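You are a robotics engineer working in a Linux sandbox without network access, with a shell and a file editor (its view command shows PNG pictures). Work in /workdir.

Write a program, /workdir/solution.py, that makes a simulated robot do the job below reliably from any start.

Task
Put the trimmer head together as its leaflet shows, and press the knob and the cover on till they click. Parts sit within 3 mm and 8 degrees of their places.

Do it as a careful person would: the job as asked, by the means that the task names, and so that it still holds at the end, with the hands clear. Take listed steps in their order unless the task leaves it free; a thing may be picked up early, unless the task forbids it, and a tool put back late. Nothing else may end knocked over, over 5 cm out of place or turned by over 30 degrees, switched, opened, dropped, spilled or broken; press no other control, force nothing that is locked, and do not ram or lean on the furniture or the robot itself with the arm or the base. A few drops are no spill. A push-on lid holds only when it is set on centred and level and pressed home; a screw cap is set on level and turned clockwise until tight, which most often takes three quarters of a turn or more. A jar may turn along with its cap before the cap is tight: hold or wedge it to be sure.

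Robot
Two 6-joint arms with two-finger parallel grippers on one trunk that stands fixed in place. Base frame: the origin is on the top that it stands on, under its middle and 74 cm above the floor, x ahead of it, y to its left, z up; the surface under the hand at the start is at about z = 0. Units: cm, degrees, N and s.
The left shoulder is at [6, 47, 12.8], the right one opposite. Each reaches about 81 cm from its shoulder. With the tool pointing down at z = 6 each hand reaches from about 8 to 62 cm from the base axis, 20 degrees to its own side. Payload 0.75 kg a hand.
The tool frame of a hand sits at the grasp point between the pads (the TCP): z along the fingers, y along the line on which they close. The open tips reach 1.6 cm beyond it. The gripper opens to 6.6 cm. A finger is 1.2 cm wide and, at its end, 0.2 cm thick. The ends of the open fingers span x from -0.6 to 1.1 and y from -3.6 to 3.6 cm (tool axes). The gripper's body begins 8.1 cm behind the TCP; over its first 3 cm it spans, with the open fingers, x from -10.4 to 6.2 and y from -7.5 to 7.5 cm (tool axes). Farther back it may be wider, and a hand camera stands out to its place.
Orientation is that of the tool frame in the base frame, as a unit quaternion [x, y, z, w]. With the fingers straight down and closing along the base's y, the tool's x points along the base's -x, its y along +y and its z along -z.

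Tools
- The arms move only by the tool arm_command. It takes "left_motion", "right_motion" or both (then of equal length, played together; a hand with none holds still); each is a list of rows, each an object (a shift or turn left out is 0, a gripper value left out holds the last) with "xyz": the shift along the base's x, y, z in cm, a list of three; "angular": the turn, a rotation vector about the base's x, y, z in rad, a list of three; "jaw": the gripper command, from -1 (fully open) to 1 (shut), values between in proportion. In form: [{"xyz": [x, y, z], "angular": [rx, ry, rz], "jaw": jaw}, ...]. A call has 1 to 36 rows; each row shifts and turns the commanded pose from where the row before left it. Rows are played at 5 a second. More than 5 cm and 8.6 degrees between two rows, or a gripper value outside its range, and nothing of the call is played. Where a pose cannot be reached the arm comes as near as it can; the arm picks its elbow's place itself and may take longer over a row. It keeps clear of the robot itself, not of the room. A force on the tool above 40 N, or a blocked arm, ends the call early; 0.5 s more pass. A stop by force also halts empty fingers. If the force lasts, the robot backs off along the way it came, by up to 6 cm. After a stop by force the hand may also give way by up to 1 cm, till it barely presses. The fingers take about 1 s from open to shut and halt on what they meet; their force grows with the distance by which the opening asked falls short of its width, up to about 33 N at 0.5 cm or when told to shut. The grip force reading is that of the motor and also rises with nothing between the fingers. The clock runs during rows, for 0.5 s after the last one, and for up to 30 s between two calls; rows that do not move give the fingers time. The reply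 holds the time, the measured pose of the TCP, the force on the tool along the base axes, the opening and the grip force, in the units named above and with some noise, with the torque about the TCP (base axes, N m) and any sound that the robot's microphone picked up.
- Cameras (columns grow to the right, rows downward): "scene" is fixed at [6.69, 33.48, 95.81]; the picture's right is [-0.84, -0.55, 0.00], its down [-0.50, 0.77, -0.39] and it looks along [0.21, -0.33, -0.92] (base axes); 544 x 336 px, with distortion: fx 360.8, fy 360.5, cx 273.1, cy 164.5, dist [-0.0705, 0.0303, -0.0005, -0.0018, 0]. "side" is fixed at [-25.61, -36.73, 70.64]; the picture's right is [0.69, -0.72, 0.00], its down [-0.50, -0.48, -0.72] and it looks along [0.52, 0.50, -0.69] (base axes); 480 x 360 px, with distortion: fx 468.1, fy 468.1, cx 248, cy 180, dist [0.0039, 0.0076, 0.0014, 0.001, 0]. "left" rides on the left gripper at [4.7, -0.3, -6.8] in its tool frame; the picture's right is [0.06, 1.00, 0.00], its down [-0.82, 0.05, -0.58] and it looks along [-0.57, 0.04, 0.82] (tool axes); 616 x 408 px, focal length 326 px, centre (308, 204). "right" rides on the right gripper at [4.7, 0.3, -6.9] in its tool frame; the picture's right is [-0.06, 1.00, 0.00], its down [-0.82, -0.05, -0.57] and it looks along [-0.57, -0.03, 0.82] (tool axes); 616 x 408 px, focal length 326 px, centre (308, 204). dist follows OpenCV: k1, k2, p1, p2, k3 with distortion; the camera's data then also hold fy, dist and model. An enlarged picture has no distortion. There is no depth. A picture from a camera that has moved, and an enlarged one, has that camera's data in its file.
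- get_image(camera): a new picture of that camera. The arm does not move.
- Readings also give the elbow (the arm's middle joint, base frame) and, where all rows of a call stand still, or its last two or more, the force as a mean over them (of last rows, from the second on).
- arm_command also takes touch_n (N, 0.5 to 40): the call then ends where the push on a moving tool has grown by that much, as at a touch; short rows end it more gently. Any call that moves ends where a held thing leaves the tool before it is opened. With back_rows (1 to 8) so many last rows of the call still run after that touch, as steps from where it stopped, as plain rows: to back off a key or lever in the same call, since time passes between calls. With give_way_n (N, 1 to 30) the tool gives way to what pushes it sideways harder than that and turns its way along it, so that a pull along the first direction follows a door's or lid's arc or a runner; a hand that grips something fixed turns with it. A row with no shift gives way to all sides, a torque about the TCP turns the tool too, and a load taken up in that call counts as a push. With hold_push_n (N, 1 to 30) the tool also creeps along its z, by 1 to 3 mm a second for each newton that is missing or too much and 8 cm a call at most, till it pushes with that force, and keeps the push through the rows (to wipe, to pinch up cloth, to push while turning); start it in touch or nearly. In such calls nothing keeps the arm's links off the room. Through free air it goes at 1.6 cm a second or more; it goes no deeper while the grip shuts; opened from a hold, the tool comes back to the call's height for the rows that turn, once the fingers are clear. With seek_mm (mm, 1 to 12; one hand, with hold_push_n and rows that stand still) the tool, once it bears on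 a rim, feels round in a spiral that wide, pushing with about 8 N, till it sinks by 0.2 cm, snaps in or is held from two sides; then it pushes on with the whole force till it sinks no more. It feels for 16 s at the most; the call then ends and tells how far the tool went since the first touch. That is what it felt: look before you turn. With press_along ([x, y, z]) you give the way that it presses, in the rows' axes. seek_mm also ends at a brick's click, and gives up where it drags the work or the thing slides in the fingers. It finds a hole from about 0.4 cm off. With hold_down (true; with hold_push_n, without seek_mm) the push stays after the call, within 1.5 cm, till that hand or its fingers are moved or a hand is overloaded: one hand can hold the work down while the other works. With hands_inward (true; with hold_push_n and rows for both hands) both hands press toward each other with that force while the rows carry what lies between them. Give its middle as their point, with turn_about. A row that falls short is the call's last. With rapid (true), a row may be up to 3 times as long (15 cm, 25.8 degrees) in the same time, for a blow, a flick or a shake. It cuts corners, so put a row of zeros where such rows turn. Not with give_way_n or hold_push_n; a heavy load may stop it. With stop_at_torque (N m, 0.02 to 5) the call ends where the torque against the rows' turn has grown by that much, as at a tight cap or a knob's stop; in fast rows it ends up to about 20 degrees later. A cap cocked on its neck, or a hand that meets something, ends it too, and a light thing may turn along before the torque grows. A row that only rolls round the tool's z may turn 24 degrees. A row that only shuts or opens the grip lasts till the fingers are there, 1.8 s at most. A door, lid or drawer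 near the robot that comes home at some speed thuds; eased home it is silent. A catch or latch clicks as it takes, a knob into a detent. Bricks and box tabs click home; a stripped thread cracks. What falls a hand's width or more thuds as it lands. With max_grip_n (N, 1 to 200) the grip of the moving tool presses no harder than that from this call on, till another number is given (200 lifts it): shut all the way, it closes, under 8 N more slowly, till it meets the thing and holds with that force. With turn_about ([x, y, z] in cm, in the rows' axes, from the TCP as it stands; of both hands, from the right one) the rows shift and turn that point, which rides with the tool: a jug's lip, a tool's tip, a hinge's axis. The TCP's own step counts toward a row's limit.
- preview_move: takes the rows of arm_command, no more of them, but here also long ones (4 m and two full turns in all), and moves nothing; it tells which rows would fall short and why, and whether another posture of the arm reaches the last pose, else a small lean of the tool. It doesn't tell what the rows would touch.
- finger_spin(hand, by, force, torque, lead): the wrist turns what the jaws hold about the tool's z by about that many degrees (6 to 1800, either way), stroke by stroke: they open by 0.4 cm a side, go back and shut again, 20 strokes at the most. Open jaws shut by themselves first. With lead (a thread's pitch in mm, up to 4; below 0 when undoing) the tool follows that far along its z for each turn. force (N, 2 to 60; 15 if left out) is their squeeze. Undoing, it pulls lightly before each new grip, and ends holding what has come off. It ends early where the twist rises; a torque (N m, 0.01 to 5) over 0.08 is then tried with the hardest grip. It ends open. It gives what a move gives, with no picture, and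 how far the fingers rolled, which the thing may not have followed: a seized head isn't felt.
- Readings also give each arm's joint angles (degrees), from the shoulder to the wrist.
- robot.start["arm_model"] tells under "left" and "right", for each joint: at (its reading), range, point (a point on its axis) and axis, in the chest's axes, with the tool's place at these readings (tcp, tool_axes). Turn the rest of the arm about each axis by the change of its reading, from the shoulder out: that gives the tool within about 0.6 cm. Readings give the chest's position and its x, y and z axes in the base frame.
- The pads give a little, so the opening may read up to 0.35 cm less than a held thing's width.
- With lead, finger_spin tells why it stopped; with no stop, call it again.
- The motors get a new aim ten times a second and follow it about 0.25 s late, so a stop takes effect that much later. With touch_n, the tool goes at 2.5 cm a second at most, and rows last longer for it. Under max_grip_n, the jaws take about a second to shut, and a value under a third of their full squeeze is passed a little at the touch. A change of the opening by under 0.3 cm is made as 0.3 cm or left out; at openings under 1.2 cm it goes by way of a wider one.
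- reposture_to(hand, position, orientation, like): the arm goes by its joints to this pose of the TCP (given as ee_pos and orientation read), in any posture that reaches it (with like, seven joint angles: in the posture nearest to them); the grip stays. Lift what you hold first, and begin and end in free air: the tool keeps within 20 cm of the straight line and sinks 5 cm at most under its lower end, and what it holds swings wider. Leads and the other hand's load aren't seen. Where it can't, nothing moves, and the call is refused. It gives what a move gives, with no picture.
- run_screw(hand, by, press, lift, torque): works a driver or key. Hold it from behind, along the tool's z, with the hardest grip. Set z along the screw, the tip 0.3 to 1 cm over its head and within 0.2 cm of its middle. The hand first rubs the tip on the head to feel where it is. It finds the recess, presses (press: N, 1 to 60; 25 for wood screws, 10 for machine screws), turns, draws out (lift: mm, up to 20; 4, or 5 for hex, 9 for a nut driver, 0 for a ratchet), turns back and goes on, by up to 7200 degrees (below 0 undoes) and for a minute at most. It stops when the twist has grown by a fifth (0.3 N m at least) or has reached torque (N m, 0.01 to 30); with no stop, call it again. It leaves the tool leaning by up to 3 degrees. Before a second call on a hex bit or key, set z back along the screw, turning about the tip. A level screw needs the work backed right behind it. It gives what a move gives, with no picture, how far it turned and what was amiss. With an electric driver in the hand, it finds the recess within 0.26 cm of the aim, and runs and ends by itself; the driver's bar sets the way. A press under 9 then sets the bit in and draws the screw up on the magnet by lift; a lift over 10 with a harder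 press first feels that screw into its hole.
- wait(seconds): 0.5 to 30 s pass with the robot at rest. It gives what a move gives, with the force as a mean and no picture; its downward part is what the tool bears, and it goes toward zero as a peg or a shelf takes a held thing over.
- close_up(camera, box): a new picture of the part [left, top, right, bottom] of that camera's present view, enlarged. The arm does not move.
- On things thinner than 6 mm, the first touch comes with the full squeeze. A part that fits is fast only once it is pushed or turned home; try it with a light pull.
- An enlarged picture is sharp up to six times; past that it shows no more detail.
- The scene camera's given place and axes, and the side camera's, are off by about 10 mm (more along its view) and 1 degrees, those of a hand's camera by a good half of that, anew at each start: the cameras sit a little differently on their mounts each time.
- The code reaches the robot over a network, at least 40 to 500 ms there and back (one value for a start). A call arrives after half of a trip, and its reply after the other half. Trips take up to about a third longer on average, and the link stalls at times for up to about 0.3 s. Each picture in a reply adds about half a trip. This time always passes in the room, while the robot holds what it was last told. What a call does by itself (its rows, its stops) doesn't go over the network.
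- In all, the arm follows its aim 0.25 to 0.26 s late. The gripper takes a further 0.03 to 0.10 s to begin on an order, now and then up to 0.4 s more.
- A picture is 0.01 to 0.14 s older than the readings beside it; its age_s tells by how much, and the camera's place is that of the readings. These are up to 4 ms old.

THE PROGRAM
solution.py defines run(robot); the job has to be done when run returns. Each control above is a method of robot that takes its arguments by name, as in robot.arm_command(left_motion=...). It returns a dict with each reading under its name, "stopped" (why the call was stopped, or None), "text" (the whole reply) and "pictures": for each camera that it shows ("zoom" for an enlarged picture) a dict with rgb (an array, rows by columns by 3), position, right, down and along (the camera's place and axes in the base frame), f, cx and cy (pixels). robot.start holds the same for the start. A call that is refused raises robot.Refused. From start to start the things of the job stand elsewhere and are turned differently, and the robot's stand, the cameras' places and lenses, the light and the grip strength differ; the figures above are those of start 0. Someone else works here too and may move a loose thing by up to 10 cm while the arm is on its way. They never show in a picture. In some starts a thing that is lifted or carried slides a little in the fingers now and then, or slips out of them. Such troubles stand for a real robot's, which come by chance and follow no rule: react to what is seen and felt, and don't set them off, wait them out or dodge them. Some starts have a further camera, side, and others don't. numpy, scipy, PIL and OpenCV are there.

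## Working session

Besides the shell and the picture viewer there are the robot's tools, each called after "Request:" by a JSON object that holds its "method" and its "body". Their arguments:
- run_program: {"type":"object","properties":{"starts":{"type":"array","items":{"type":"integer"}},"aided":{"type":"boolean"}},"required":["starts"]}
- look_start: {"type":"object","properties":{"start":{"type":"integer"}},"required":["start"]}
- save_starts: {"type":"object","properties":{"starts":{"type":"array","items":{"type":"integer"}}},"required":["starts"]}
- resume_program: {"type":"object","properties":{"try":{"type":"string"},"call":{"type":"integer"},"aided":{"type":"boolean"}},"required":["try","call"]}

Start 0 reads:
clock: 0.0
left_ee_pos: [37.27, 18.89, 21.56]
left_orientation: [0.002, 1.0, 0.006, -0.008]
left_contact_force: [-0.7, 1.2, -0.1]
left_ft_torque: [-0.02, -0.01, -0.04]
left_gripper_width: 6.6
left_gripper_force: 0.2
left_joint angles: [41.9, 12.8, 0.0, 75.7, 0.0, 92.6, 41.7]
left_elbow: [15.33, 38.71, 40.7]
right_ee_pos: [32.56, -13.61, 24.47]
right_orientation: [-0.004, 1.0, -0.008, -0.006]
right_contact_force: [-0.4, 0.6, 0.5]
right_ft_torque: [0.01, 0.01, -0.02]
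right_gripper_width: 6.6
right_gripper_force: 0.1
right_joint angles: [51.5, 14.6, 0.0, 67.4, 0.1, 99.1, 51.0]
right_elbow: [14.31, -36.61, 40.28]
chest position: [-0.0, -0.01, 12.8]
chest axes: [[1.0, 0.0, 0.0], [0.0, 1.0, 0.0], [0.0, 0.0, 1.0]]
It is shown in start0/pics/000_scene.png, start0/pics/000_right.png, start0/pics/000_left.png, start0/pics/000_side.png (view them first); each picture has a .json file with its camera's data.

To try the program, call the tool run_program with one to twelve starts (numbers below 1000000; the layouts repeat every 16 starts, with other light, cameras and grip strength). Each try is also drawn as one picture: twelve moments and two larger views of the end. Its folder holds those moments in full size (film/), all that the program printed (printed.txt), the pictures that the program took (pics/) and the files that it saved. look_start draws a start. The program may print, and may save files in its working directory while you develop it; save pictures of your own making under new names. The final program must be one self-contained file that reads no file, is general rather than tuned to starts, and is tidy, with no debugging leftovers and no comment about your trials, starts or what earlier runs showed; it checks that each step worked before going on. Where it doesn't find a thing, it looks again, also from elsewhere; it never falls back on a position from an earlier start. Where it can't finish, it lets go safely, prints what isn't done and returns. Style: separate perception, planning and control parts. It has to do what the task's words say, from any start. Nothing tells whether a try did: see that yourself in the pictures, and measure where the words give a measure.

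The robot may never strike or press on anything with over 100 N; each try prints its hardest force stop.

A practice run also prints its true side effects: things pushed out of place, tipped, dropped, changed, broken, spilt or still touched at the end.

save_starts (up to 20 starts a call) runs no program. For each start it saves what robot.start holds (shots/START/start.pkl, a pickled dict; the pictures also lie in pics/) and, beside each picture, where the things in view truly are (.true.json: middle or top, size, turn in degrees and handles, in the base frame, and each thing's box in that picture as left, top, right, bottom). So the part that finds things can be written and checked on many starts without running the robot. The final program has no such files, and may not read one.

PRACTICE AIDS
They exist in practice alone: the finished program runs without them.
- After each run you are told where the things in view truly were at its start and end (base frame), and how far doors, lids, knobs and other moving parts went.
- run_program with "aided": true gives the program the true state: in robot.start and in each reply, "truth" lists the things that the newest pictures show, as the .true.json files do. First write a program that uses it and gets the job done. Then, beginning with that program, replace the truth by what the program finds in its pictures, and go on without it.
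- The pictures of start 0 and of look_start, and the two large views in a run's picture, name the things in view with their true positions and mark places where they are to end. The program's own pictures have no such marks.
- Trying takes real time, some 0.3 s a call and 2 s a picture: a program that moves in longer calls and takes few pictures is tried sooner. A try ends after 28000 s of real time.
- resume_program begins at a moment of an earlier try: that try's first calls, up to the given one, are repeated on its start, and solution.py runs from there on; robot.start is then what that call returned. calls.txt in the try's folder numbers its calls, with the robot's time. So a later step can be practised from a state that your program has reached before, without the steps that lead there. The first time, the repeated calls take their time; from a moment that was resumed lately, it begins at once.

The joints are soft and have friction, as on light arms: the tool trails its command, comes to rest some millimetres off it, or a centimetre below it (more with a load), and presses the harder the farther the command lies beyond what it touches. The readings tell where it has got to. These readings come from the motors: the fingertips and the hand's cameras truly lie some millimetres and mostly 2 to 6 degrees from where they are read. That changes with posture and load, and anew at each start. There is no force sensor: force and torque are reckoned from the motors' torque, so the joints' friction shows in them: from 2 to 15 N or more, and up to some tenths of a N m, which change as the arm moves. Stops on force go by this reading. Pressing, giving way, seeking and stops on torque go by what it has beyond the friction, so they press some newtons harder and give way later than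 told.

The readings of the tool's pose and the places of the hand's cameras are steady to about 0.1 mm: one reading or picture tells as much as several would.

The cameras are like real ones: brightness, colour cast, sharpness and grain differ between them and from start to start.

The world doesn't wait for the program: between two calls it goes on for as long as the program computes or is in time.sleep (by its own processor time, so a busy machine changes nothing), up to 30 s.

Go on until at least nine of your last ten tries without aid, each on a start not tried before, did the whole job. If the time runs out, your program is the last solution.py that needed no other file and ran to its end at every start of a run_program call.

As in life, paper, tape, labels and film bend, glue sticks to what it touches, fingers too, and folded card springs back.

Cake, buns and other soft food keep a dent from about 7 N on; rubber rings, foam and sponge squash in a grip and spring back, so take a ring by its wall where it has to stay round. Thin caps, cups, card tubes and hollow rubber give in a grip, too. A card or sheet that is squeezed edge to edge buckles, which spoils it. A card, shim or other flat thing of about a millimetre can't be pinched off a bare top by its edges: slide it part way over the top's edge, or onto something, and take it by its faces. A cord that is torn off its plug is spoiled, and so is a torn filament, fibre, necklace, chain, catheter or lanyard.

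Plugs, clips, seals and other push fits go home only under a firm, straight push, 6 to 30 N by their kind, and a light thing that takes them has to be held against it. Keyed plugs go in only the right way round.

```bash
cd /workdir; ls -laR . | head -50; for f in start0/pics/*.json; do echo $f; cat $f; echo; done; nproc; free -g; python3 -V; pip list 2>/dev/null
```

```text
.:
total 16
drwxr-xr-x  4 agent agent 4096 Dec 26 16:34 .
drwxr-xr-x 22 root  root  4096 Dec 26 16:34 ..
drwxr-xr-x  2 agent agent 4096 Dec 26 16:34 pics
drwxr-xr-x  3 agent agent 4096 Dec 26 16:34 start0

./pics:
total 8
drwxr-xr-x 2 agent agent 4096 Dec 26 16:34 .
drwxr-xr-x 4 agent agent 4096 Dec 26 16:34 ..

./start0:
total 12
drwxr-xr-x 3 agent agent 4096 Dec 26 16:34 .
drwxr-xr-x 4 agent agent 4096 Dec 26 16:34 ..
drwxr-xr-x 2 agent agent 4096 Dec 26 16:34 pics

./start0/pics:
total 1220
drwxr-xr-x 2 agent agent   4096 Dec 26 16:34 .
drwxr-xr-x 3 agent agent   4096 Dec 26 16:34 ..
-rw-r--r-- 1 agent agent    194 Jan  1  1970 000_left.json
-rw-r--r-- 1 agent agent 295985 Jan  1  1970 000_left.png
-rw-r--r-- 1 agent agent    195 Jan  1  1970 000_right.json
-rw-r--r-- 1 agent agent 335856 Jan  1  1970 000_right.png
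-rw-r--r-- 1 agent agent    274 Jan  1  1970 000_scene.json
-rw-r--r-- 1 agent agent 279315 Jan  1  1970 000_scene.png
-rw-r--r-- 1 agent agent    272 Jan  1  1970 000_side.json
-rw-r--r-- 1 agent agent 303790 Jan  1  1970 000_side.png
start0/pics/000_left.json
{"position": [32.69, 18.59, 28.44], "right": [-0.0562, 0.9984, 0.0133], "down": [0.8254, 0.039, 0.5632], "along": [0.5618, 0.0425, -0.8262], "f": 326.0, "cx": 308.0, "cy": 204.0, "age_s": 0.025}
start0/pics/000_right.json
{"position": [27.88, -13.29, 31.5], "right": [0.0539, 0.9984, -0.0167], "down": [0.8243, -0.035, 0.565], "along": [0.5636, -0.0442, -0.8248], "f": 326.0, "cx": 308.0, "cy": 204.0, "age_s": 0.047}
start0/pics/000_scene.json
{"position": [6.69, 33.48, 95.81], "right": [-0.837, -0.5472, 0.0], "down": [-0.5033, 0.7698, -0.3925], "along": [0.2148, -0.3285, -0.9197], "f": 360.8, "cx": 273.1, "cy": 164.5, "fy": 360.5, "dist": [-0.0705, 0.0303, -0.0005, -0.0018, 0], "model": "radial", "age_s": 0.092}
start0/pics/000_side.json
{"position": [-25.61, -36.73, 70.64], "right": [0.6906, -0.7233, 0.0], "down": [-0.4993, -0.4768, -0.7234], "along": [0.5232, 0.4996, -0.6904], "f": 468.1, "cx": 248.0, "cy": 180.0, "fy": 468.1, "dist": [0.0039, 0.0076, 0.0014, 0.001, 0], "model": "radial", "age_s": 0.05}
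2
               total        used        free      shared  buff/cache   available
Mem:               3           0           3           0           0           3
Swap:              0           0           0
Python 3.13.15
```

View /workdir/start0/pics/000_scene.png

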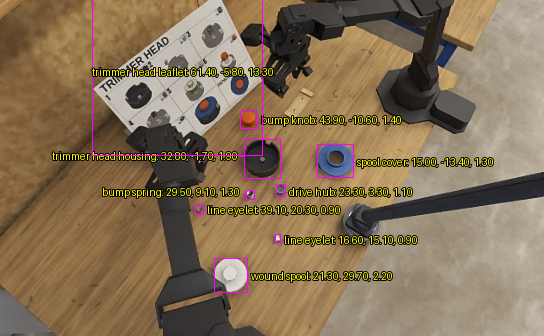

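View /workdir/start0/pics/000_right.png

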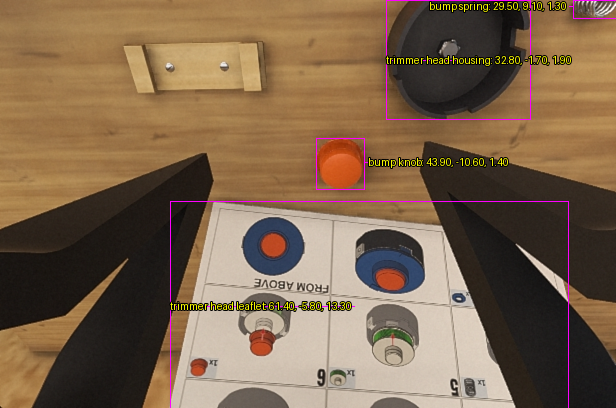

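View /workdir/start0/pics/000_left.png

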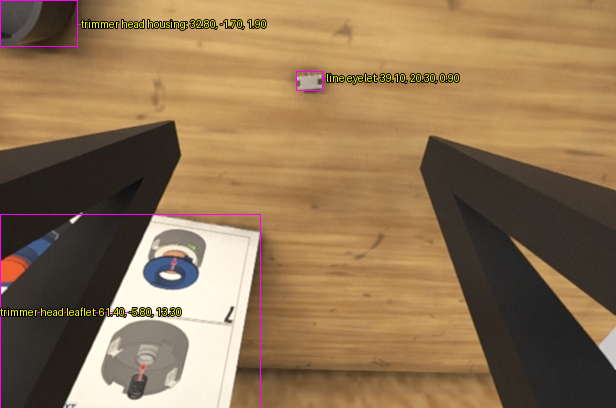

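View /workdir/start0/pics/000_side.png

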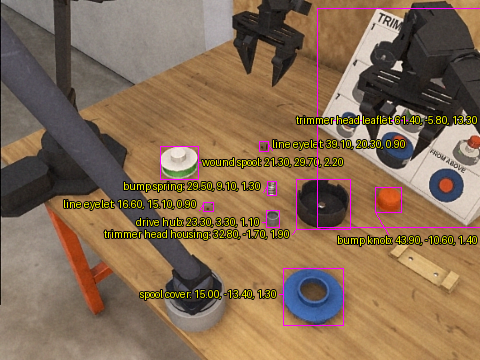

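Request:
{"method": "save_starts", "body": {"starts": [0,1,2,3,4,5,6,7,8,9,10,11,12,13,14,15]}}

```text
shots/0: start.pkl, pics/000_scene.true.json, pics/000_right.true.json, pics/000_left.true.json, pics/000_side.true.json
shots/1: start.pkl, pics/000_scene.true.json, pics/000_right.true.json, pics/000_left.true.json, pics/000_side.true.json
shots/2: start.pkl, pics/000_scene.true.json, pics/000_right.true.json, pics/000_left.true.json, pics/000_side.true.json
shots/3: start.pkl, pics/000_scene.true.json, pics/000_right.true.json, pics/000_left.true.json, pics/000_side.true.json
shots/4: start.pkl, pics/000_scene.true.json, pics/000_right.true.json, pics/000_left.true.json, pics/000_side.true.json
shots/5: start.pkl, pics/000_scene.true.json, pics/000_right.true.json, pics/000_left.true.json, pics/000_side.true.json
shots/6: start.pkl, pics/000_scene.true.json, pics/000_right.true.json, pics/000_left.true.json, pics/000_side.true.json
shots/7: start.pkl, pics/000_scene.true.json, pics/000_right.true.json, pics/000_left.true.json, pics/000_side.true.json
shots/8: start.pkl, pics/000_scene.true.json, pics/000_right.true.json, pics/000_left.true.json, pics/000_side.true.json
shots/9: start.pkl, pics/000_scene.true.json, pics/000_right.true.json, pics/000_left.true.json, pics/000_side.true.json
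shots/10: start.pkl, pics/000_scene.true.json, pics/000_right.true.json, pics/000_left.true.json, pics/000_side.true.json
shots/11: start.pkl, pics/000_scene.true.json, pics/000_right.true.json, pics/000_left.true.json, pics/000_side.true.json
shots/12: start.pkl, pics/000_scene.true.json, pics/000_right.true.json, pics/000_left.true.json, pics/000_side.true.json
shots/13: start.pkl, pics/000_scene.true.json, pics/000_right.true.json, pics/000_left.true.json, pics/000_side.true.json
shots/14: start.pkl, pics/000_scene.true.json, pics/000_right.true.json, pics/000_left.true.json, pics/000_side.true.json
shots/15: start.pkl, pics/000_scene.true.json, pics/000_right.true.json, pics/000_left.true.json, pics/000_side.true.json
```

```bash
cd /workdir; ls -R shots | head -40; python3 -c "
import numpy, scipy, cv2, PIL; print(numpy.__version__, scipy.__version__, cv2.__version__, PIL.__version__)
import importlib
for m in ['matplotlib','torch','sklearn','skimage','numba','mujoco']:
    try:
        importlib.import_module(m); print(m,'ok')
    except Exception as e: print(m,'no')
"; which gcc g++ cc
```

```text
shots:
0
1
10
11
12
13
14
15
2
3
4
5
6
7
8
9

shots/0:
pics
start.pkl

shots/0/pics:
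000_left.json
000_left.png
000_left.true.json
000_right.json
000_right.png
000_right.true.json
000_scene.json
000_scene.png
000_scene.true.json
000_side.json
000_side.png
000_side.true.json

shots/1:
pics
start.pkl

2.3.5 1.16.1 4.12.0 12.3.0
matplotlib no
torch no
sklearn no
skimage no
numba no
mujoco okwhich: no gcc in (/usr/local/sbin:/usr/local/bin:/usr/sbin:/usr/bin:/sbin:/bin)
which: no g++ in (/usr/local/sbin:/usr/local/bin:/usr/sbin:/usr/bin:/sbin:/bin)
which: no cc in (/usr/local/sbin:/usr/local/bin:/usr/sbin:/usr/bin:/sbin:/bin)
```

```bash
cd /workdir; cat shots/0/pics/000_scene.true.json; echo; python3 -c "
import pickle
s=pickle.load(open('shots/0/start.pkl','rb'))
for k,v in s.items():
    if k=='pictures':
        for c,p in v.items(): print(c,{a:(b.shape if a=='rgb' else b) for a,b in p.items()})
    else: print(k,':',v)
"
```

```text
{"time_s": 0.0, "things": [{"name": "trimmer head housing", "centre": [32.8, -1.7, 1.9], "size": [10.1, 10.4, 3.8], "yaw": -78.0, "tilt": 0, "foot_top_z": [0.0, 3.8], "box": [244, 139, 280, 178]}, {"name": "line eyelet", "centre": [39.1, 20.3, 0.9], "size": [1.0, 2.0, 1.8], "yaw": 9.0, "tilt": 0, "foot_top_z": [0.0, 1.8], "box": [195, 204, 203, 214]}, {"name": "line eyelet", "centre": [16.6, 15.1, 0.9], "size": [1.0, 2.0, 1.8], "yaw": -136.0, "tilt": 0, "foot_top_z": [0.0, 1.8], "box": [275, 234, 280, 242]}, {"name": "drive hub", "centre": [23.3, 3.3, 1.1], "size": [2.6, 2.6, 2.2], "yaw": 161.0, "tilt": 0, "foot_top_z": [0.0, 2.2], "box": [276, 184, 285, 196]}, {"name": "bump spring", "centre": [29.5, 9.1, 1.3], "size": [2.0, 2.0, 2.6], "yaw": 8.0, "tilt": 0, "foot_top_z": [0.0, 2.6], "box": [246, 190, 254, 199]}, {"name": "wound spool", "centre": [21.3, 29.7, 2.2], "size": [8.3, 8.3, 4.3], "yaw": -94.0, "tilt": 0, "foot_top_z":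 [0.0, 4.3], "box": [214, 258, 247, 292]}, {"name": "bump knob", "centre": [43.9, -10.6, 1.4], "size": [5.2, 5.2, 2.8], "yaw": -23.0, "tilt": 0, "foot_top_z": [0.0, 2.8], "box": [240, 111, 257, 128]}, {"name": "spool cover", "centre": [15.0, -13.4, 1.3], "size": [10.4, 10.4, 2.6], "yaw": -38.0, "tilt": 0, "foot_top_z": [0.0, 2.6], "box": [317, 144, 353, 177]}, {"name": "trimmer head leaflet", "centre": [61.4, -5.8, 13.3], "size": [42.0, 19.3, 26.5], "yaw": -98.0, "tilt": 0, "foot_top_z": [0.0, 26.5], "box": [92, -7, 262, 155]}]}
stopped : None
text : clock: 0.0
left_ee_pos: [37.27, 18.89, 21.56]
left_orientation: [0.002, 1.0, 0.006, -0.008]
left_contact_force: [-0.7, 1.2, -0.1]
left_ft_torque: [-0.02, -0.01, -0.04]
left_gripper_width: 6.6
left_gripper_force: 0.2
left_joint angles: [41.9, 12.8, 0.0, 75.7, 0.0, 92.6, 41.7]
left_elbow: [15.33, 38.71, 40.7]
right_ee_pos: [32.56, -13.61, 24.47]
right_orientation: [-0.004, 1.0, -0.008, -0.006]
right_contact_force: [-0.4, 0.6, 0.5]
right_ft_torque: [0.01, 0.01, -0.02]
right_gripper_width: 6.6
right_gripper_force: 0.1
right_joint angles: [51.5, 14.6, 0.0, 67.4, 0.1, 99.1, 51.0]
right_elbow: [14.31, -36.61, 40.28]
chest position: [-0.0, -0.01, 12.8]
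chest axes: [[1.0, 0.0, 0.0], [0.0, 1.0, 0.0], [0.0, 0.0, 1.0]]
clock : 0.0
left_ee_pos : [37.27, 18.89, 21.56]
left_orientation : [0.002, 1.0, 0.006, -0.008]
left_contact_force : [-0.7, 1.2, -0.1]
left_ft_torque : [-0.02, -0.01, -0.04]
left_gripper_width : 6.6
left_gripper_force : 0.2
left_joint angles : [41.9, 12.8, 0.0, 75.7, 0.0, 92.6, 41.7]
left_elbow : [15.33, 38.71, 40.7]
right_ee_pos : [32.56, -13.61, 24.47]
right_orientation : [-0.004, 1.0, -0.008, -0.006]
right_contact_force : [-0.4, 0.6, 0.5]
right_ft_torque : [0.01, 0.01, -0.02]
right_gripper_width : 6.6
right_gripper_force : 0.1
right_joint angles : [51.5, 14.6, 0.0, 67.4, 0.1, 99.1, 51.0]
right_elbow : [14.31, -36.61, 40.28]
chest position : [-0.0, -0.01, 12.8]
chest axes : [[1.0, 0.0, 0.0], [0.0, 1.0, 0.0], [0.0, 0.0, 1.0]]
scene {'position': array([ 6.69, 33.48, 95.81]), 'right': array([-0.837 , -0.5472,  0.    ]), 'down': array([-0.5033,  0.7698, -0.3925]), 'along': array([ 0.2148, -0.3285, -0.9197]), 'f': 360.8, 'cx': 273.1, 'cy': 164.5, 'fy': 360.5, 'dist': array([-0.0705,  0.0303, -0.0005, -0.0018,  0.    ]), 'model': 'radial', 'age_s': 0.092, 'rgb': (336, 544, 3)}
right {'position': array([ 27.88, -13.29,  31.5 ]), 'right': array([ 0.0539,  0.9984, -0.0167]), 'down': array([ 0.8243, -0.035 ,  0.565 ]), 'along': array([ 0.5636, -0.0442, -0.8248]), 'f': 326.0, 'cx': 308.0, 'cy': 204.0, 'age_s': 0.047, 'rgb': (408, 616, 3)}
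left {'position': array([32.69, 18.59, 28.44]), 'right': array([-0.0562,  0.9984,  0.0133]), 'down': array([0.8254, 0.039 , 0.5632]), 'along': array([ 0.5618,  0.0425, -0.8262]), 'f': 326.0, 'cx': 308.0, 'cy': 204.0, 'age_s': 0.025, 'rgb': (408, 616, 3)}
side {'position': array([-25.61, -36.73,  70.64]), 'right': array([ 0.6906, -0.7233,  0.    ]), 'down': array([-0.4993, -0.4768, -0.7234]), 'along': array([ 0.5232,  0.4996, -0.6904]), 'f': 468.1, 'cx': 248.0, 'cy': 180.0, 'fy': 468.1, 'dist': array([0.0039, 0.0076, 0.0014, 0.001 , 0.    ]), 'model': 'radial', 'age_s': 0.05, 'rgb': (360, 480, 3)}
arm_model : {'left': {'at': [41.93, 12.79, 0.0, 75.74, 0.05, 92.63, 41.73], 'range': [[-175.0, 175.0], [-104.0, 70.0], [0.0, 0.0], [2.0, 178.0], [-175.0, 175.0], [-105.0, 126.0], [-175.0, 175.0]], 'point': [[6.0, 47.0, -4.8], [6.0, 47.0, 0.0], [6.0, 47.0, 0.0], [15.26, 38.68, 27.94], [30.14, 25.32, 28.45], [37.57, 18.64, 28.71], [37.41, 18.78, 18.24]], 'axis': [[0.0, 0.0, -1.0], [0.6683, 0.7439, 0.0], [0.0, 0.0, 0.0], [0.6683, 0.7439, 0.0], [-0.7437, 0.668, -0.0256], [0.6683, 0.7439, -0.0008], [0.0157, -0.013, 0.9998]], 'slides': [False, False, False, False, False, False, False], 'tcp': [37.27, 18.9, 8.74], 'tool_axes': [[-0.9999, 0.0027, 0.015], [0.0028, 0.9999, 0.013], [-0.0149, 0.013, -0.9998]]}, 'right': {'at': [51.47, 14.64, 0.0, 67.43, 0.06, 99.09, 51.05], 'range': [[-175.0, 175.0], [-104.0, 70.0], [0.0, 0.0], [2.0, 178.0], [-175.0, 175.0], [-105.0, 126.0], [-175.0, 175.0]], 'point': [[6.0, -47.0, -4.8], [6.0, -47.0, 0.0], [6.0, -47.0, 0.0], [14.31, -36.56, 27.53], [26.65, -21.07, 30.28], [32.82, -13.32, 31.66], [32.68, -13.48, 21.19]], 'axis': [[0.0, 0.0, 1.0], [-0.7823, 0.6229, 0.0], [0.0, 0.0, 0.0], [-0.7823, 0.6229, 0.0], [0.617, 0.7748, 0.1379], [-0.7824, 0.6228, 0.0011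], [-0.0135, -0.0152, -0.9998]], 'slides': [False, False, False, False, False, False, False], 'tcp': [32.56, -13.62, 11.69], 'tool_axes': [[-0.9999, -0.0066, 0.0128], [-0.0068, 0.9999, -0.0151], [-0.0127, -0.0152, -0.9998]]}}
```

```bash
cd /workdir; mkdir -p tmp; python3 -c "
from PIL import Image
for k in range(2):
    W=Image.new('RGB',(544*3,336*3))
    for j in range(8):
        i=k*8+j
        im=Image.open(f'shots/{i}/pics/000_scene.png'); print(im.size)
        W.paste(im,((j%3)*544,(j//3)*336))
    W.save(f'tmp/scenes{k}.png')
"
```

```text
(544, 336)
(544, 336)
(544, 336)
(544, 336)
(544, 336)
(544, 336)
(544, 336)
(544, 336)
(544, 336)
(544, 336)
(544, 336)
(544, 336)
(544, 336)
(544, 336)
(544, 336)
(544, 336)
```

View /workdir/tmp/scenes0.png

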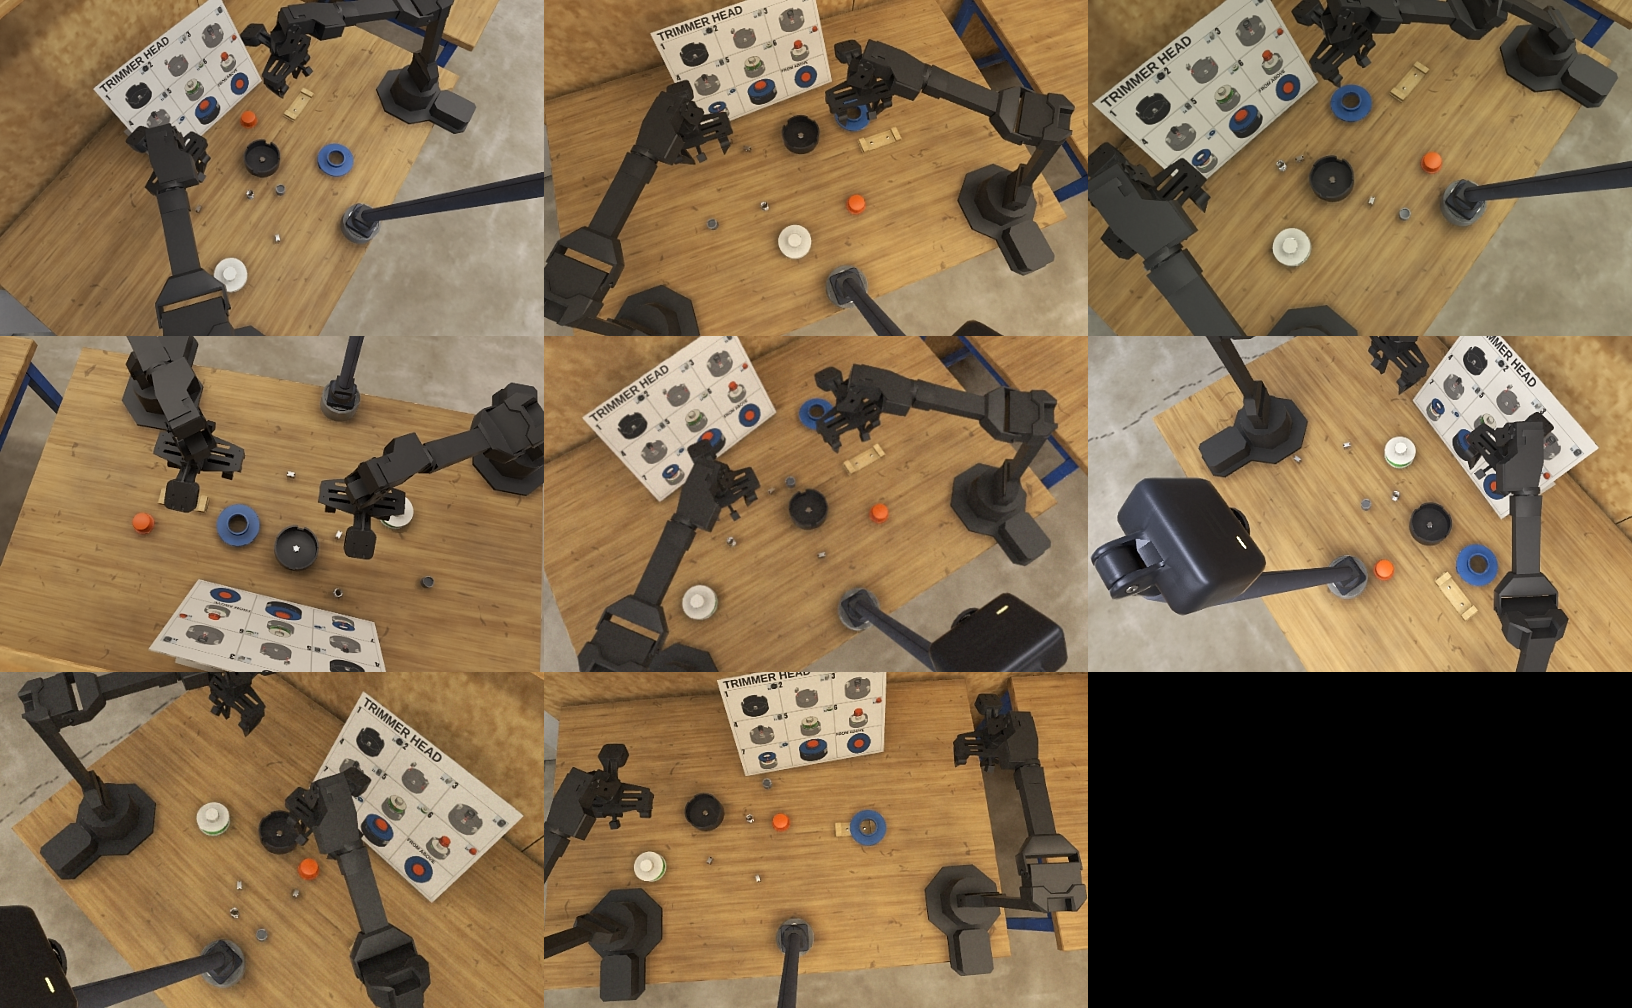

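View /workdir/tmp/scenes1.png

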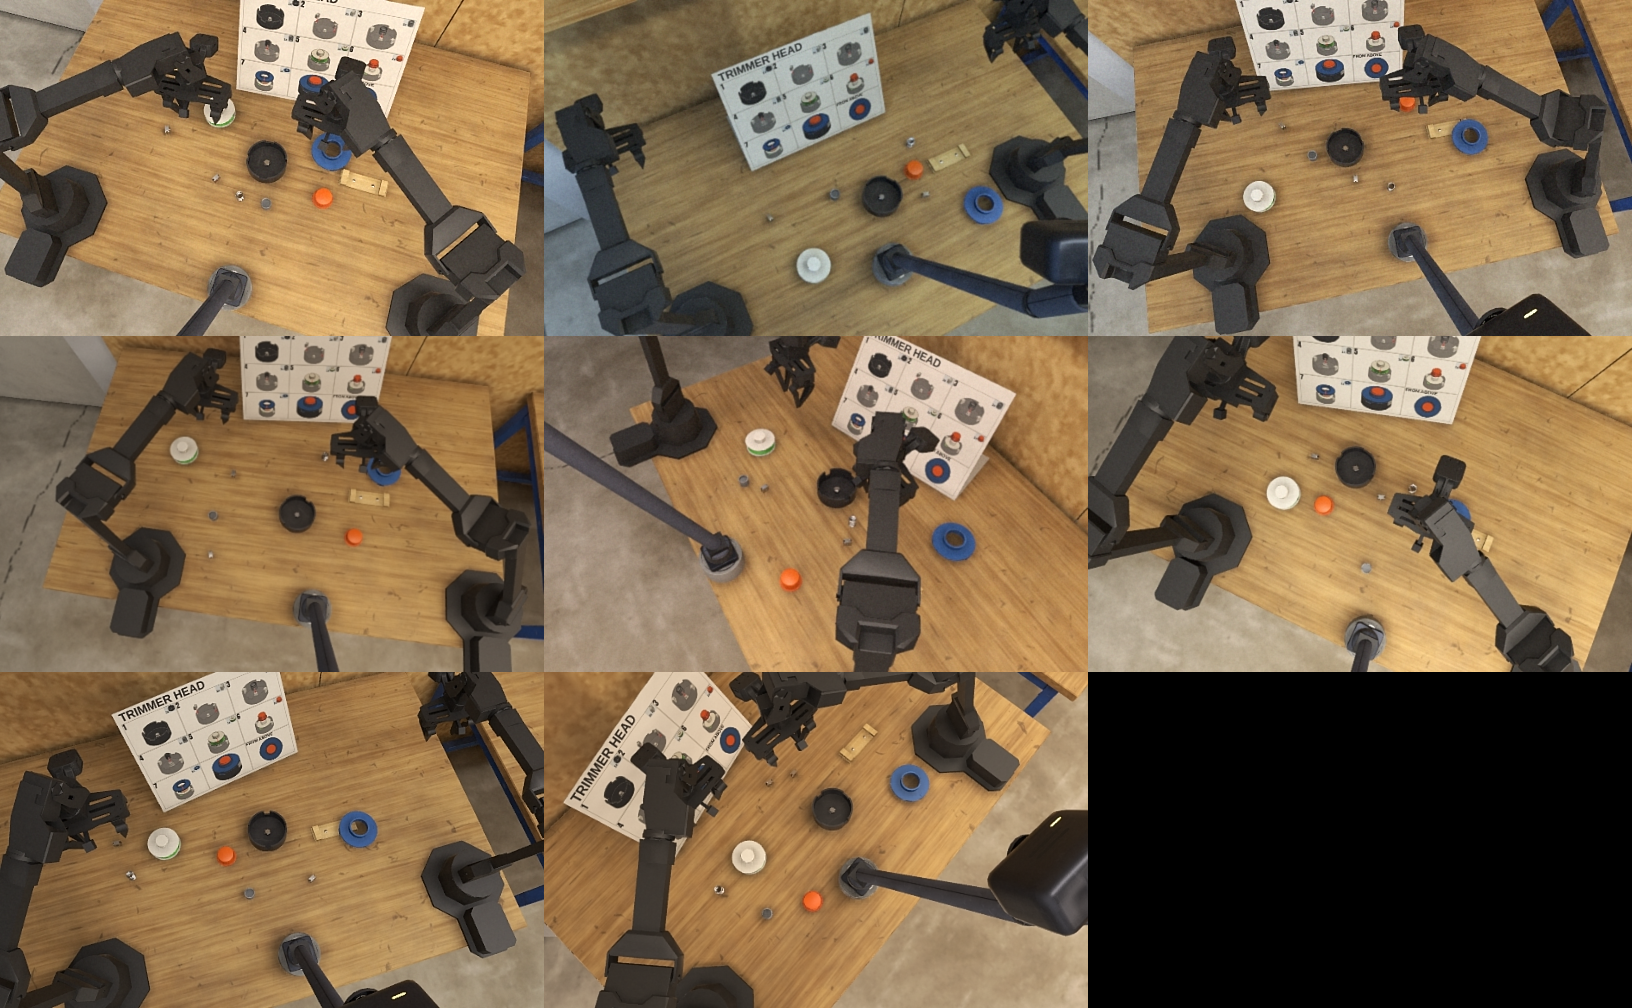

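```bash
cd /workdir; python3 -c "
import json,pickle
for i in range(16):
    t=json.load(open(f'shots/{i}/pics/000_scene.true.json'))['things']
    s=pickle.load(open(f'shots/{i}/start.pkl','rb'))
    print(i, list(s['pictures']), s['pictures']['scene']['position'], s['left_ee_pos'], s['right_ee_pos'], s['chest position'])
    for x in t: print('    ',x['name'],x['centre'],x['size'],x['yaw'],x['tilt'])
"
```

```text
0 ['scene', 'right', 'left', 'side'] [ 6.69 33.48 95.81] [37.27, 18.89, 21.56] [32.56, -13.61, 24.47] [-0.0, -0.01, 12.8]
     trimmer head housing [32.8, -1.7, 1.9] [10.1, 10.4, 3.8] -78.0 0
     line eyelet [39.1, 20.3, 0.9] [1.0, 2.0, 1.8] 9.0 0
     line eyelet [16.6, 15.1, 0.9] [1.0, 2.0, 1.8] -136.0 0
     drive hub [23.3, 3.3, 1.1] [2.6, 2.6, 2.2] 161.0 0
     bump spring [29.5, 9.1, 1.3] [2.0, 2.0, 2.6] 8.0 0
     wound spool [21.3, 29.7, 2.2] [8.3, 8.3, 4.3] -94.0 0
     bump knob [43.9, -10.6, 1.4] [5.2, 5.2, 2.8] -23.0 0
     spool cover [15.0, -13.4, 1.3] [10.4, 10.4, 2.6] -38.0 0
     trimmer head leaflet [61.4, -5.8, 13.3] [42.0, 19.3, 26.5] -98.0 0
1 ['scene', 'right', 'left', 'side'] [-2.15  9.03 98.41] [36.48, 20.32, 21.52] [32.45, -13.76, 24.05] [0.03, -0.0, 12.8]
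     trimmer head housing [42.6, -3.3, 1.9] [10.1, 10.4, 3.8] -144.0 0
     line eyelet [47.8, 16.3, 0.9] [1.0, 2.0, 1.8] 1.0 0
     line eyelet [44.0, 12.2, 0.9] [1.0, 2.0, 1.8] 146.0 0
     drive hub [26.5, 26.7, 1.1] [2.6, 2.6, 2.2] -114.0 0
     bump spring [26.5, 12.5, 1.3] [2.0, 2.0, 2.6] -118.0 0
     wound spool [14.9, 8.1, 2.2] [8.3, 8.3, 4.3] -93.0 0
     bump knob [18.8, -10.4, 1.4] [5.2, 5.2, 2.8] 20.0 0
     spool cover [43.9, -19.7, 1.3] [10.4, 10.4, 2.6] -31.0 0
     trimmer head leaflet [64.9, 3.4, 13.3] [42.0, 19.3, 26.5] -86.0 0
2 ['scene', 'right', 'left', 'side'] [ 2.46 32.94 97.6 ] [32.91, 40.22, 33.25] [35.02, -2.53, 21.17] [-0.01, -0.0, 12.8]
     trimmer head housing [27.5, 14.1, 1.9] [10.1, 10.4, 3.8] 107.0 0
     line eyelet [37.1, 15.0, 0.9] [1.0, 2.0, 1.8] 150.0 0
     line eyelet [17.0, 12.4, 0.9] [1.0, 2.0, 1.8] 18.0 0
     drive hub [9.1, 10.2, 1.1] [2.6, 2.6, 2.2] 144.0 0
     bump spring [39.4, 19.0, 1.3] [2.0, 2.0, 2.6] 98.0 0
     wound spool [24.4, 32.1, 2.2] [8.3, 8.3, 4.3] -166.0 0
     bump knob [11.5, -4.1, 1.4] [5.2, 5.2, 2.8] 6.0 0
     spool cover [36.9, -4.5, 1.3] [10.4, 10.4, 2.6] 116.0 0
     trimmer head leaflet [59.5, 15.7, 13.3] [42.0, 19.3, 26.5] -96.0 0
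3 ['scene', 'right', 'left', 'side'] [ 58.82  -8.13 100.55] [34.88, 4.7, 21.33] [33.91, -24.44, 25.8] [0.0, 0.0, 12.8]
     trimmer head housing [40.8, -4.6, 1.9] [10.1, 10.4, 3.8] 178.0 0
     line eyelet [22.6, -9.1, 0.9] [1.0, 2.0, 1.8] 179.0 0
     line eyelet [35.5, 4.9, 0.9] [1.0, 2.0, 1.8] -107.0 0
     drive hub [42.9, 27.3, 1.1] [2.6, 2.6, 2.2] 147.0 0
     bump spring [49.2, 6.8, 1.3] [2.0, 2.0, 2.6] 96.0 0
     wound spool [27.1, 17.8, 2.2] [8.3, 8.3, 4.3] 86.0 0
     bump knob [41.6, -42.2, 1.4] [5.2, 5.2, 2.8] 139.0 0
     spool cover [37.7, -19.3, 1.3] [10.4, 10.4, 2.6] -138.0 0
     trimmer head leaflet [62.8, -5.2, 13.3] [42.0, 19.3, 26.5] -93.0 0
4 ['scene', 'right', 'left', 'side'] [ -1.95  13.21 107.03] [32.06, 14.74, 21.47] [31.8, -15.25, 24.79] [0.01, 0.0, 12.81]
     trimmer head housing [28.9, -2.7, 1.9] [10.1, 10.4, 3.8] 167.0 0
     line eyelet [38.9, 3.0, 0.9] [1.0, 2.0, 1.8] 13.0 0
     line eyelet [16.6, 0.7, 0.9] [1.0, 2.0, 1.8] 161.0 0
     drive hub [38.4, -2.6, 1.1] [2.6, 2.6, 2.2] 50.0 0
     bump spring [31.7, 19.2, 1.3] [2.0, 2.0, 2.6] 47.0 0
     wound spool [21.9, 33.1, 2.2] [8.3, 8.3, 4.3] -98.0 0
     bump knob [18.4, -18.6, 1.4] [5.2, 5.2, 2.8] -133.0 0
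     spool cover [53.3, -20.0, 1.3] [10.4, 10.4, 2.6] 67.0 0
     trimmer head leaflet [65.7, 12.3, 13.3] [42.0, 19.3, 26.5] -79.0 0
5 ['scene', 'right', 'left', 'side'] [ -4.3  -13.24  97.12] [32.18, 26.77, 25.59] [35.05, -2.69, 21.65] [0.01, -0.01, 12.81]
     trimmer head housing [24.9, -1.3, 1.9] [10.1, 10.4, 3.8] -89.0 0
     line eyelet [7.3, 33.9, 0.9] [1.0, 2.0, 1.8] -162.0 0
     line eyelet [20.6, 29.6, 0.9] [1.0, 2.0, 1.8] 68.0 0
     drive hub [14.8, 12.7, 1.1] [2.6, 2.6, 2.2] -58.0 0
     bump spring [22.6, 10.1, 1.3] [2.0, 2.0, 2.6] -134.0 0
     wound spool [31.2, 19.5, 2.2] [8.3, 8.3, 4.3] -58.0 0
     bump knob [8.6, -3.6, 1.4] [5.2, 5.2, 2.8] -91.0 0
     spool cover [28.1, -16.3, 1.3] [10.4, 10.4, 2.6] 67.0 0
     trimmer head leaflet [52.6, 9.1, 13.3] [42.0, 19.3, 26.5] -95.0 0
6 ['scene', 'right', 'left', 'side'] [ -0.2  -17.57  98.68] [38.99, 32.6, 21.56] [28.78, 0.69, 21.34] [-0.0, -0.01, 12.79]
     trimmer head housing [32.0, 12.8, 1.9] [10.1, 10.4, 3.8] 171.0 0
     line eyelet [23.3, -0.7, 0.9] [1.0, 2.0, 1.8] 109.0 0
     line eyelet [15.4, 10.4, 0.9] [1.0, 2.0, 1.8] -45.0 0
     drive hub [10.6, -1.7, 1.1] [2.6, 2.6, 2.2] 42.0 0
     bump spring [10.0, 6.4, 1.3] [2.0, 2.0, 2.6] 0.0 0
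     wound spool [23.3, 27.8, 2.2] [8.3, 8.3, 4.3] 116.0 0
     bump knob [30.0, 1.2, 1.4] [5.2, 5.2, 2.8] -69.0 0
     spool cover [27.0, -24.5, 1.6] [10.4, 10.4, 2.6] -111.0 4
     trimmer head leaflet [54.8, -5.5, 13.3] [42.0, 19.3, 26.5] -94.0 0
7 ['scene', 'right', 'left', 'side'] [  6.04  -5.35 108.72] [31.34, 34.02, 23.74] [39.45, -46.92, 20.19] [-0.01, 0.01, 12.8]
     trimmer head housing [36.6, 23.9, 1.9] [10.1, 10.4, 3.8] -48.0 0
     line eyelet [16.7, 9.5, 0.9] [1.0, 2.0, 1.8] 106.0 0
     line eyelet [22.5, 22.8, 0.9] [1.0, 2.0, 1.8] 59.0 0
     drive hub [44.1, 5.7, 1.1] [2.6, 2.6, 2.2] -92.0 0
     bump spring [33.9, 11.1, 1.3] [2.0, 2.0, 2.6] 137.0 0
     wound spool [22.0, 39.9, 2.2] [8.3, 8.3, 4.3] -73.0 0
     bump knob [32.4, 2.3, 1.4] [5.2, 5.2, 2.8] 74.0 0
     spool cover [28.9, -22.4, 1.4] [10.4, 10.4, 2.6] -78.0 5
     trimmer head leaflet [59.2, -7.7, 13.3] [42.0, 19.3, 26.5] -83.0 0
8 ['scene', 'right', 'left', 'side'] [  0.57 -10.37  97.21] [31.95, 15.07, 21.49] [32.96, -12.34, 24.4] [-0.01, -0.01, 12.82]
     trimmer head housing [32.0, 1.1, 1.9] [10.1, 10.4, 3.8] 97.0 0
     line eyelet [33.3, 29.2, 0.9] [1.0, 2.0, 1.8] -65.0 0
     line eyelet [24.3, 12.2, 0.9] [1.0, 2.0, 1.8] -119.0 0
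     drive hub [21.5, -1.9, 1.1] [2.6, 2.6, 2.2] -45.0 0
     bump spring [21.5, 4.9, 1.3] [2.0, 2.0, 2.6] -169.0 0
     wound spool [42.1, 17.5, 2.2] [8.3, 8.3, 4.3] 107.0 0
     bump knob [27.1, -15.0, 1.4] [5.2, 5.2, 2.8] -81.0 0
     spool cover [39.9, -14.0, 1.3] [10.4, 10.4, 2.6] 111.0 0
     trimmer head leaflet [61.6, -4.5, 13.3] [42.0, 19.3, 26.5] -85.0 0
9 ['scene', 'right', 'left', 'side'] [ -9.74  24.72 108.95] [39.6, 47.01, 26.45] [29.95, -42.59, 27.1] [0.01, 0.01, 12.8]
     trimmer head housing [17.0, -6.2, 1.9] [10.1, 10.4, 3.8] 37.0 0
     line eyelet [24.6, 22.7, 0.9] [1.0, 2.0, 1.8] 103.0 0
     line eyelet [12.5, -17.2, 0.9] [1.0, 2.0, 1.8] 162.0 0
     drive hub [22.9, 4.7, 1.1] [2.6, 2.6, 2.2] -99.0 0
     bump spring [27.6, -21.3, 1.3] [2.0, 2.0, 2.6] -51.0 0
     wound spool [8.4, 17.8, 2.2] [8.3, 8.3, 4.3] 153.0 0
     bump knob [20.1, -18.1, 1.4] [5.2, 5.2, 2.8] -174.0 0
     spool cover [3.3, -29.9, 1.3] [10.4, 10.4, 2.6] -131.0 0
     trimmer line spool [59.4, 34.0, 58.2] [8.4, 8.4, 4.3] -86.0 0
10 ['scene', 'right', 'left', 'side'] [  0.12  12.33 101.1 ] [33.9, 31.58, 25.27] [28.26, -5.04, 26.28] [-0.01, 0.01, 12.81]
     trimmer head housing [28.8, 11.1, 1.9] [10.1, 10.4, 3.8] -78.0 0
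     line eyelet [19.6, 10.0, 0.9] [1.0, 2.0, 1.8] 81.0 0
     line eyelet [39.2, 27.7, 0.9] [1.0, 2.0, 1.8] 120.0 0
     drive hub [28.5, 20.6, 1.1] [2.6, 2.6, 2.2] -24.0 0
     bump spring [15.5, 0.9, 1.3] [2.0, 2.0, 2.6] 40.0 0
     wound spool [19.9, 36.8, 2.2] [8.3, 8.3, 4.3] 112.0 0
     bump knob [39.1, -9.1, 1.4] [5.2, 5.2, 2.8] 68.0 0
     spool cover [25.1, -24.4, 1.5] [10.4, 10.4, 2.6] -37.0 3
     trimmer head leaflet [58.7, 10.3, 13.3] [42.0, 19.3, 26.5] -96.0 0
11 ['scene', 'right', 'left', 'side'] [ -3.66   8.94 101.44] [43.08, 32.43, 21.52] [34.61, -5.99, 21.31] [0.0, -0.01, 12.81]
     trimmer head housing [25.8, 6.9, 1.9] [10.1, 10.4, 3.8] -32.0 0
     line eyelet [11.1, 29.5, 0.9] [1.0, 2.0, 1.8] -71.0 0
     line eyelet [36.3, 27.4, 0.9] [1.0, 2.0, 1.8] -91.0 0
     drive hub [22.3, 31.0, 1.1] [2.6, 2.6, 2.2] 158.0 0
     bump spring [45.6, 0.4, 1.3] [2.0, 2.0, 2.6] -55.0 0
     wound spool [41.9, 43.9, 2.2] [8.3, 8.3, 4.3] 6.0 0
     bump knob [21.4, -10.1, 1.4] [5.2, 5.2, 2.8] 153.0 0
     spool cover [43.7, -18.0, 1.3] [10.4, 10.4, 2.6] 83.0 0
     trimmer head leaflet [67.4, 7.6, 13.3] [42.0, 19.3, 26.5] -84.0 0
12 ['scene', 'right', 'left', 'side'] [ -2.16 -50.63  90.74] [30.6, 17.83, 25.5] [31.99, -14.56, 21.46] [0.0, 0.01, 12.8]
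     trimmer head housing [34.1, 4.0, 1.9] [10.1, 10.4, 3.8] -91.0 0
     line eyelet [28.0, -10.7, 0.9] [1.0, 2.0, 1.8] 64.0 0
     line eyelet [18.0, 14.3, 0.9] [1.0, 2.0, 1.8] -79.0 0
     drive hub [14.3, 19.4, 1.1] [2.6, 2.6, 2.2] 172.0 0
     bump spring [32.1, -6.5, 1.3] [2.0, 2.0, 2.6] -105.0 0
     wound spool [24.2, 29.4, 2.2] [8.3, 8.3, 4.3] 172.0 0
     bump knob [11.5, -12.2, 1.4] [5.2, 5.2, 2.8] 117.0 0
     spool cover [50.2, -23.8, 1.3] [10.4, 10.4, 2.6] -173.0 0
     trimmer head leaflet [61.3, 8.5, 13.3] [42.0, 19.3, 26.5] -72.0 0
13 ['scene', 'right', 'left', 'side'] [18.77  8.74 94.27] [34.49, 39.78, 29.82] [28.76, 0.06, 21.28] [-0.01, -0.01, 12.79]
     trimmer head housing [37.6, 20.0, 1.9] [10.1, 10.4, 3.8] -102.0 0
     line eyelet [33.4, 10.8, 0.9] [1.0, 2.0, 1.8] 20.0 0
     line eyelet [36.1, 31.2, 0.9] [1.0, 2.0, 1.8] -166.0 0
     drive hub [15.4, 6.7, 1.1] [2.6, 2.6, 2.2] -111.0 0
     bump spring [38.8, 4.3, 1.3] [2.0, 2.0, 2.6] -152.0 0
     wound spool [23.9, 34.2, 2.2] [8.3, 8.3, 4.3] -144.0 0
     bump knob [25.4, 23.5, 1.4] [5.2, 5.2, 2.8] 90.0 0
     spool cover [35.7, -7.6, 1.4] [10.4, 10.4, 2.6] 91.0 10
     trimmer head leaflet [63.0, 24.4, 13.3] [42.0, 19.3, 26.5] -74.0 0
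14 ['scene', 'right', 'left', 'side'] [ -4.26   7.78 102.8 ] [28.45, 30.8, 34.27] [39.48, -46.97, 20.21] [0.0, 0.01, 12.8]
     trimmer head housing [32.8, -1.2, 1.9] [10.1, 10.4, 3.8] 166.0 0
     line eyelet [17.3, -8.9, 0.9] [1.0, 2.0, 1.8] 27.0 0
     line eyelet [40.7, 38.5, 0.9] [1.0, 2.0, 1.8] -2.0 0
     drive hub [17.9, 7.7, 1.1] [2.6, 2.6, 2.2] -75.0 0
     bump spring [30.8, 36.2, 1.3] [2.0, 2.0, 2.6] -19.0 0
     wound spool [37.1, 26.2, 2.2] [8.3, 8.3, 4.3] 147.0 0
     bump knob [29.4, 11.1, 1.4] [5.2, 5.2, 2.8] 12.0 0
     spool cover [26.9, -25.0, 1.5] [10.4, 10.4, 2.6] -10.0 2
15 ['scene', 'right', 'left', 'side'] [-0.43 15.31 97.64] [32.56, 13.79, 23.89] [27.98, -6.69, 26.53] [0.01, 0.01, 12.8]
     trimmer head housing [16.7, -9.3, 1.9] [10.1, 10.4, 3.8] 174.0 0
     line eyelet [34.2, -4.2, 0.9] [1.0, 2.0, 1.8] 166.0 0
     line eyelet [31.2, -10.5, 0.9] [1.0, 2.0, 1.8] -176.0 0
     drive hub [11.3, 21.3, 1.1] [2.6, 2.6, 2.2] 9.0 0
     bump spring [24.3, 24.9, 1.3] [2.0, 2.0, 2.6] -109.0 0
     wound spool [24.3, 14.0, 2.2] [8.3, 8.3, 4.3] 24.0 0
     bump knob [5.1, 11.6, 1.4] [5.2, 5.2, 2.8] 139.0 0
     spool cover [6.1, -28.8, 1.3] [10.4, 10.4, 2.6] -95.0 0
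     trimmer head leaflet [53.1, 9.3, 13.3] [42.0, 19.3, 26.5] -76.0 0
```

```bash
cd /workdir; cat > solution.py <<'EOF'
import numpy as np
from PIL import Image
def run(robot):
    print(robot.start.get('truth'))
    r=robot.close_up(camera='scene', box=[150,20,350,180]); print(r['text'])
    Image.fromarray(r['pictures']['zoom']['rgb']).save('z0.png')
    for i,(x,y) in enumerate([(208,95),(258,75),(304,55),(220,122),(266,102),(310,82),(228,148),(272,128),(316,110)]):
        r=robot.close_up(camera='scene', box=[x-35,y-25,x+35,y+25])
        print({k:(v.shape if k=='rgb' else v) for k,v in r['pictures']['zoom'].items()})
    for i,(x,y) in enumerate([(337,197),(225,218),(381,194),(290,194),(367,142),(269,265),(371,168),(440,204),(405,158)]):
        r=robot.close_up(camera='scene', box=[x-35,y-25,x+35,y+25])
    print(r['text'])
    print([m for m in dir(robot) if not m.startswith('_')])
EOF
```

```text
(no output)
```

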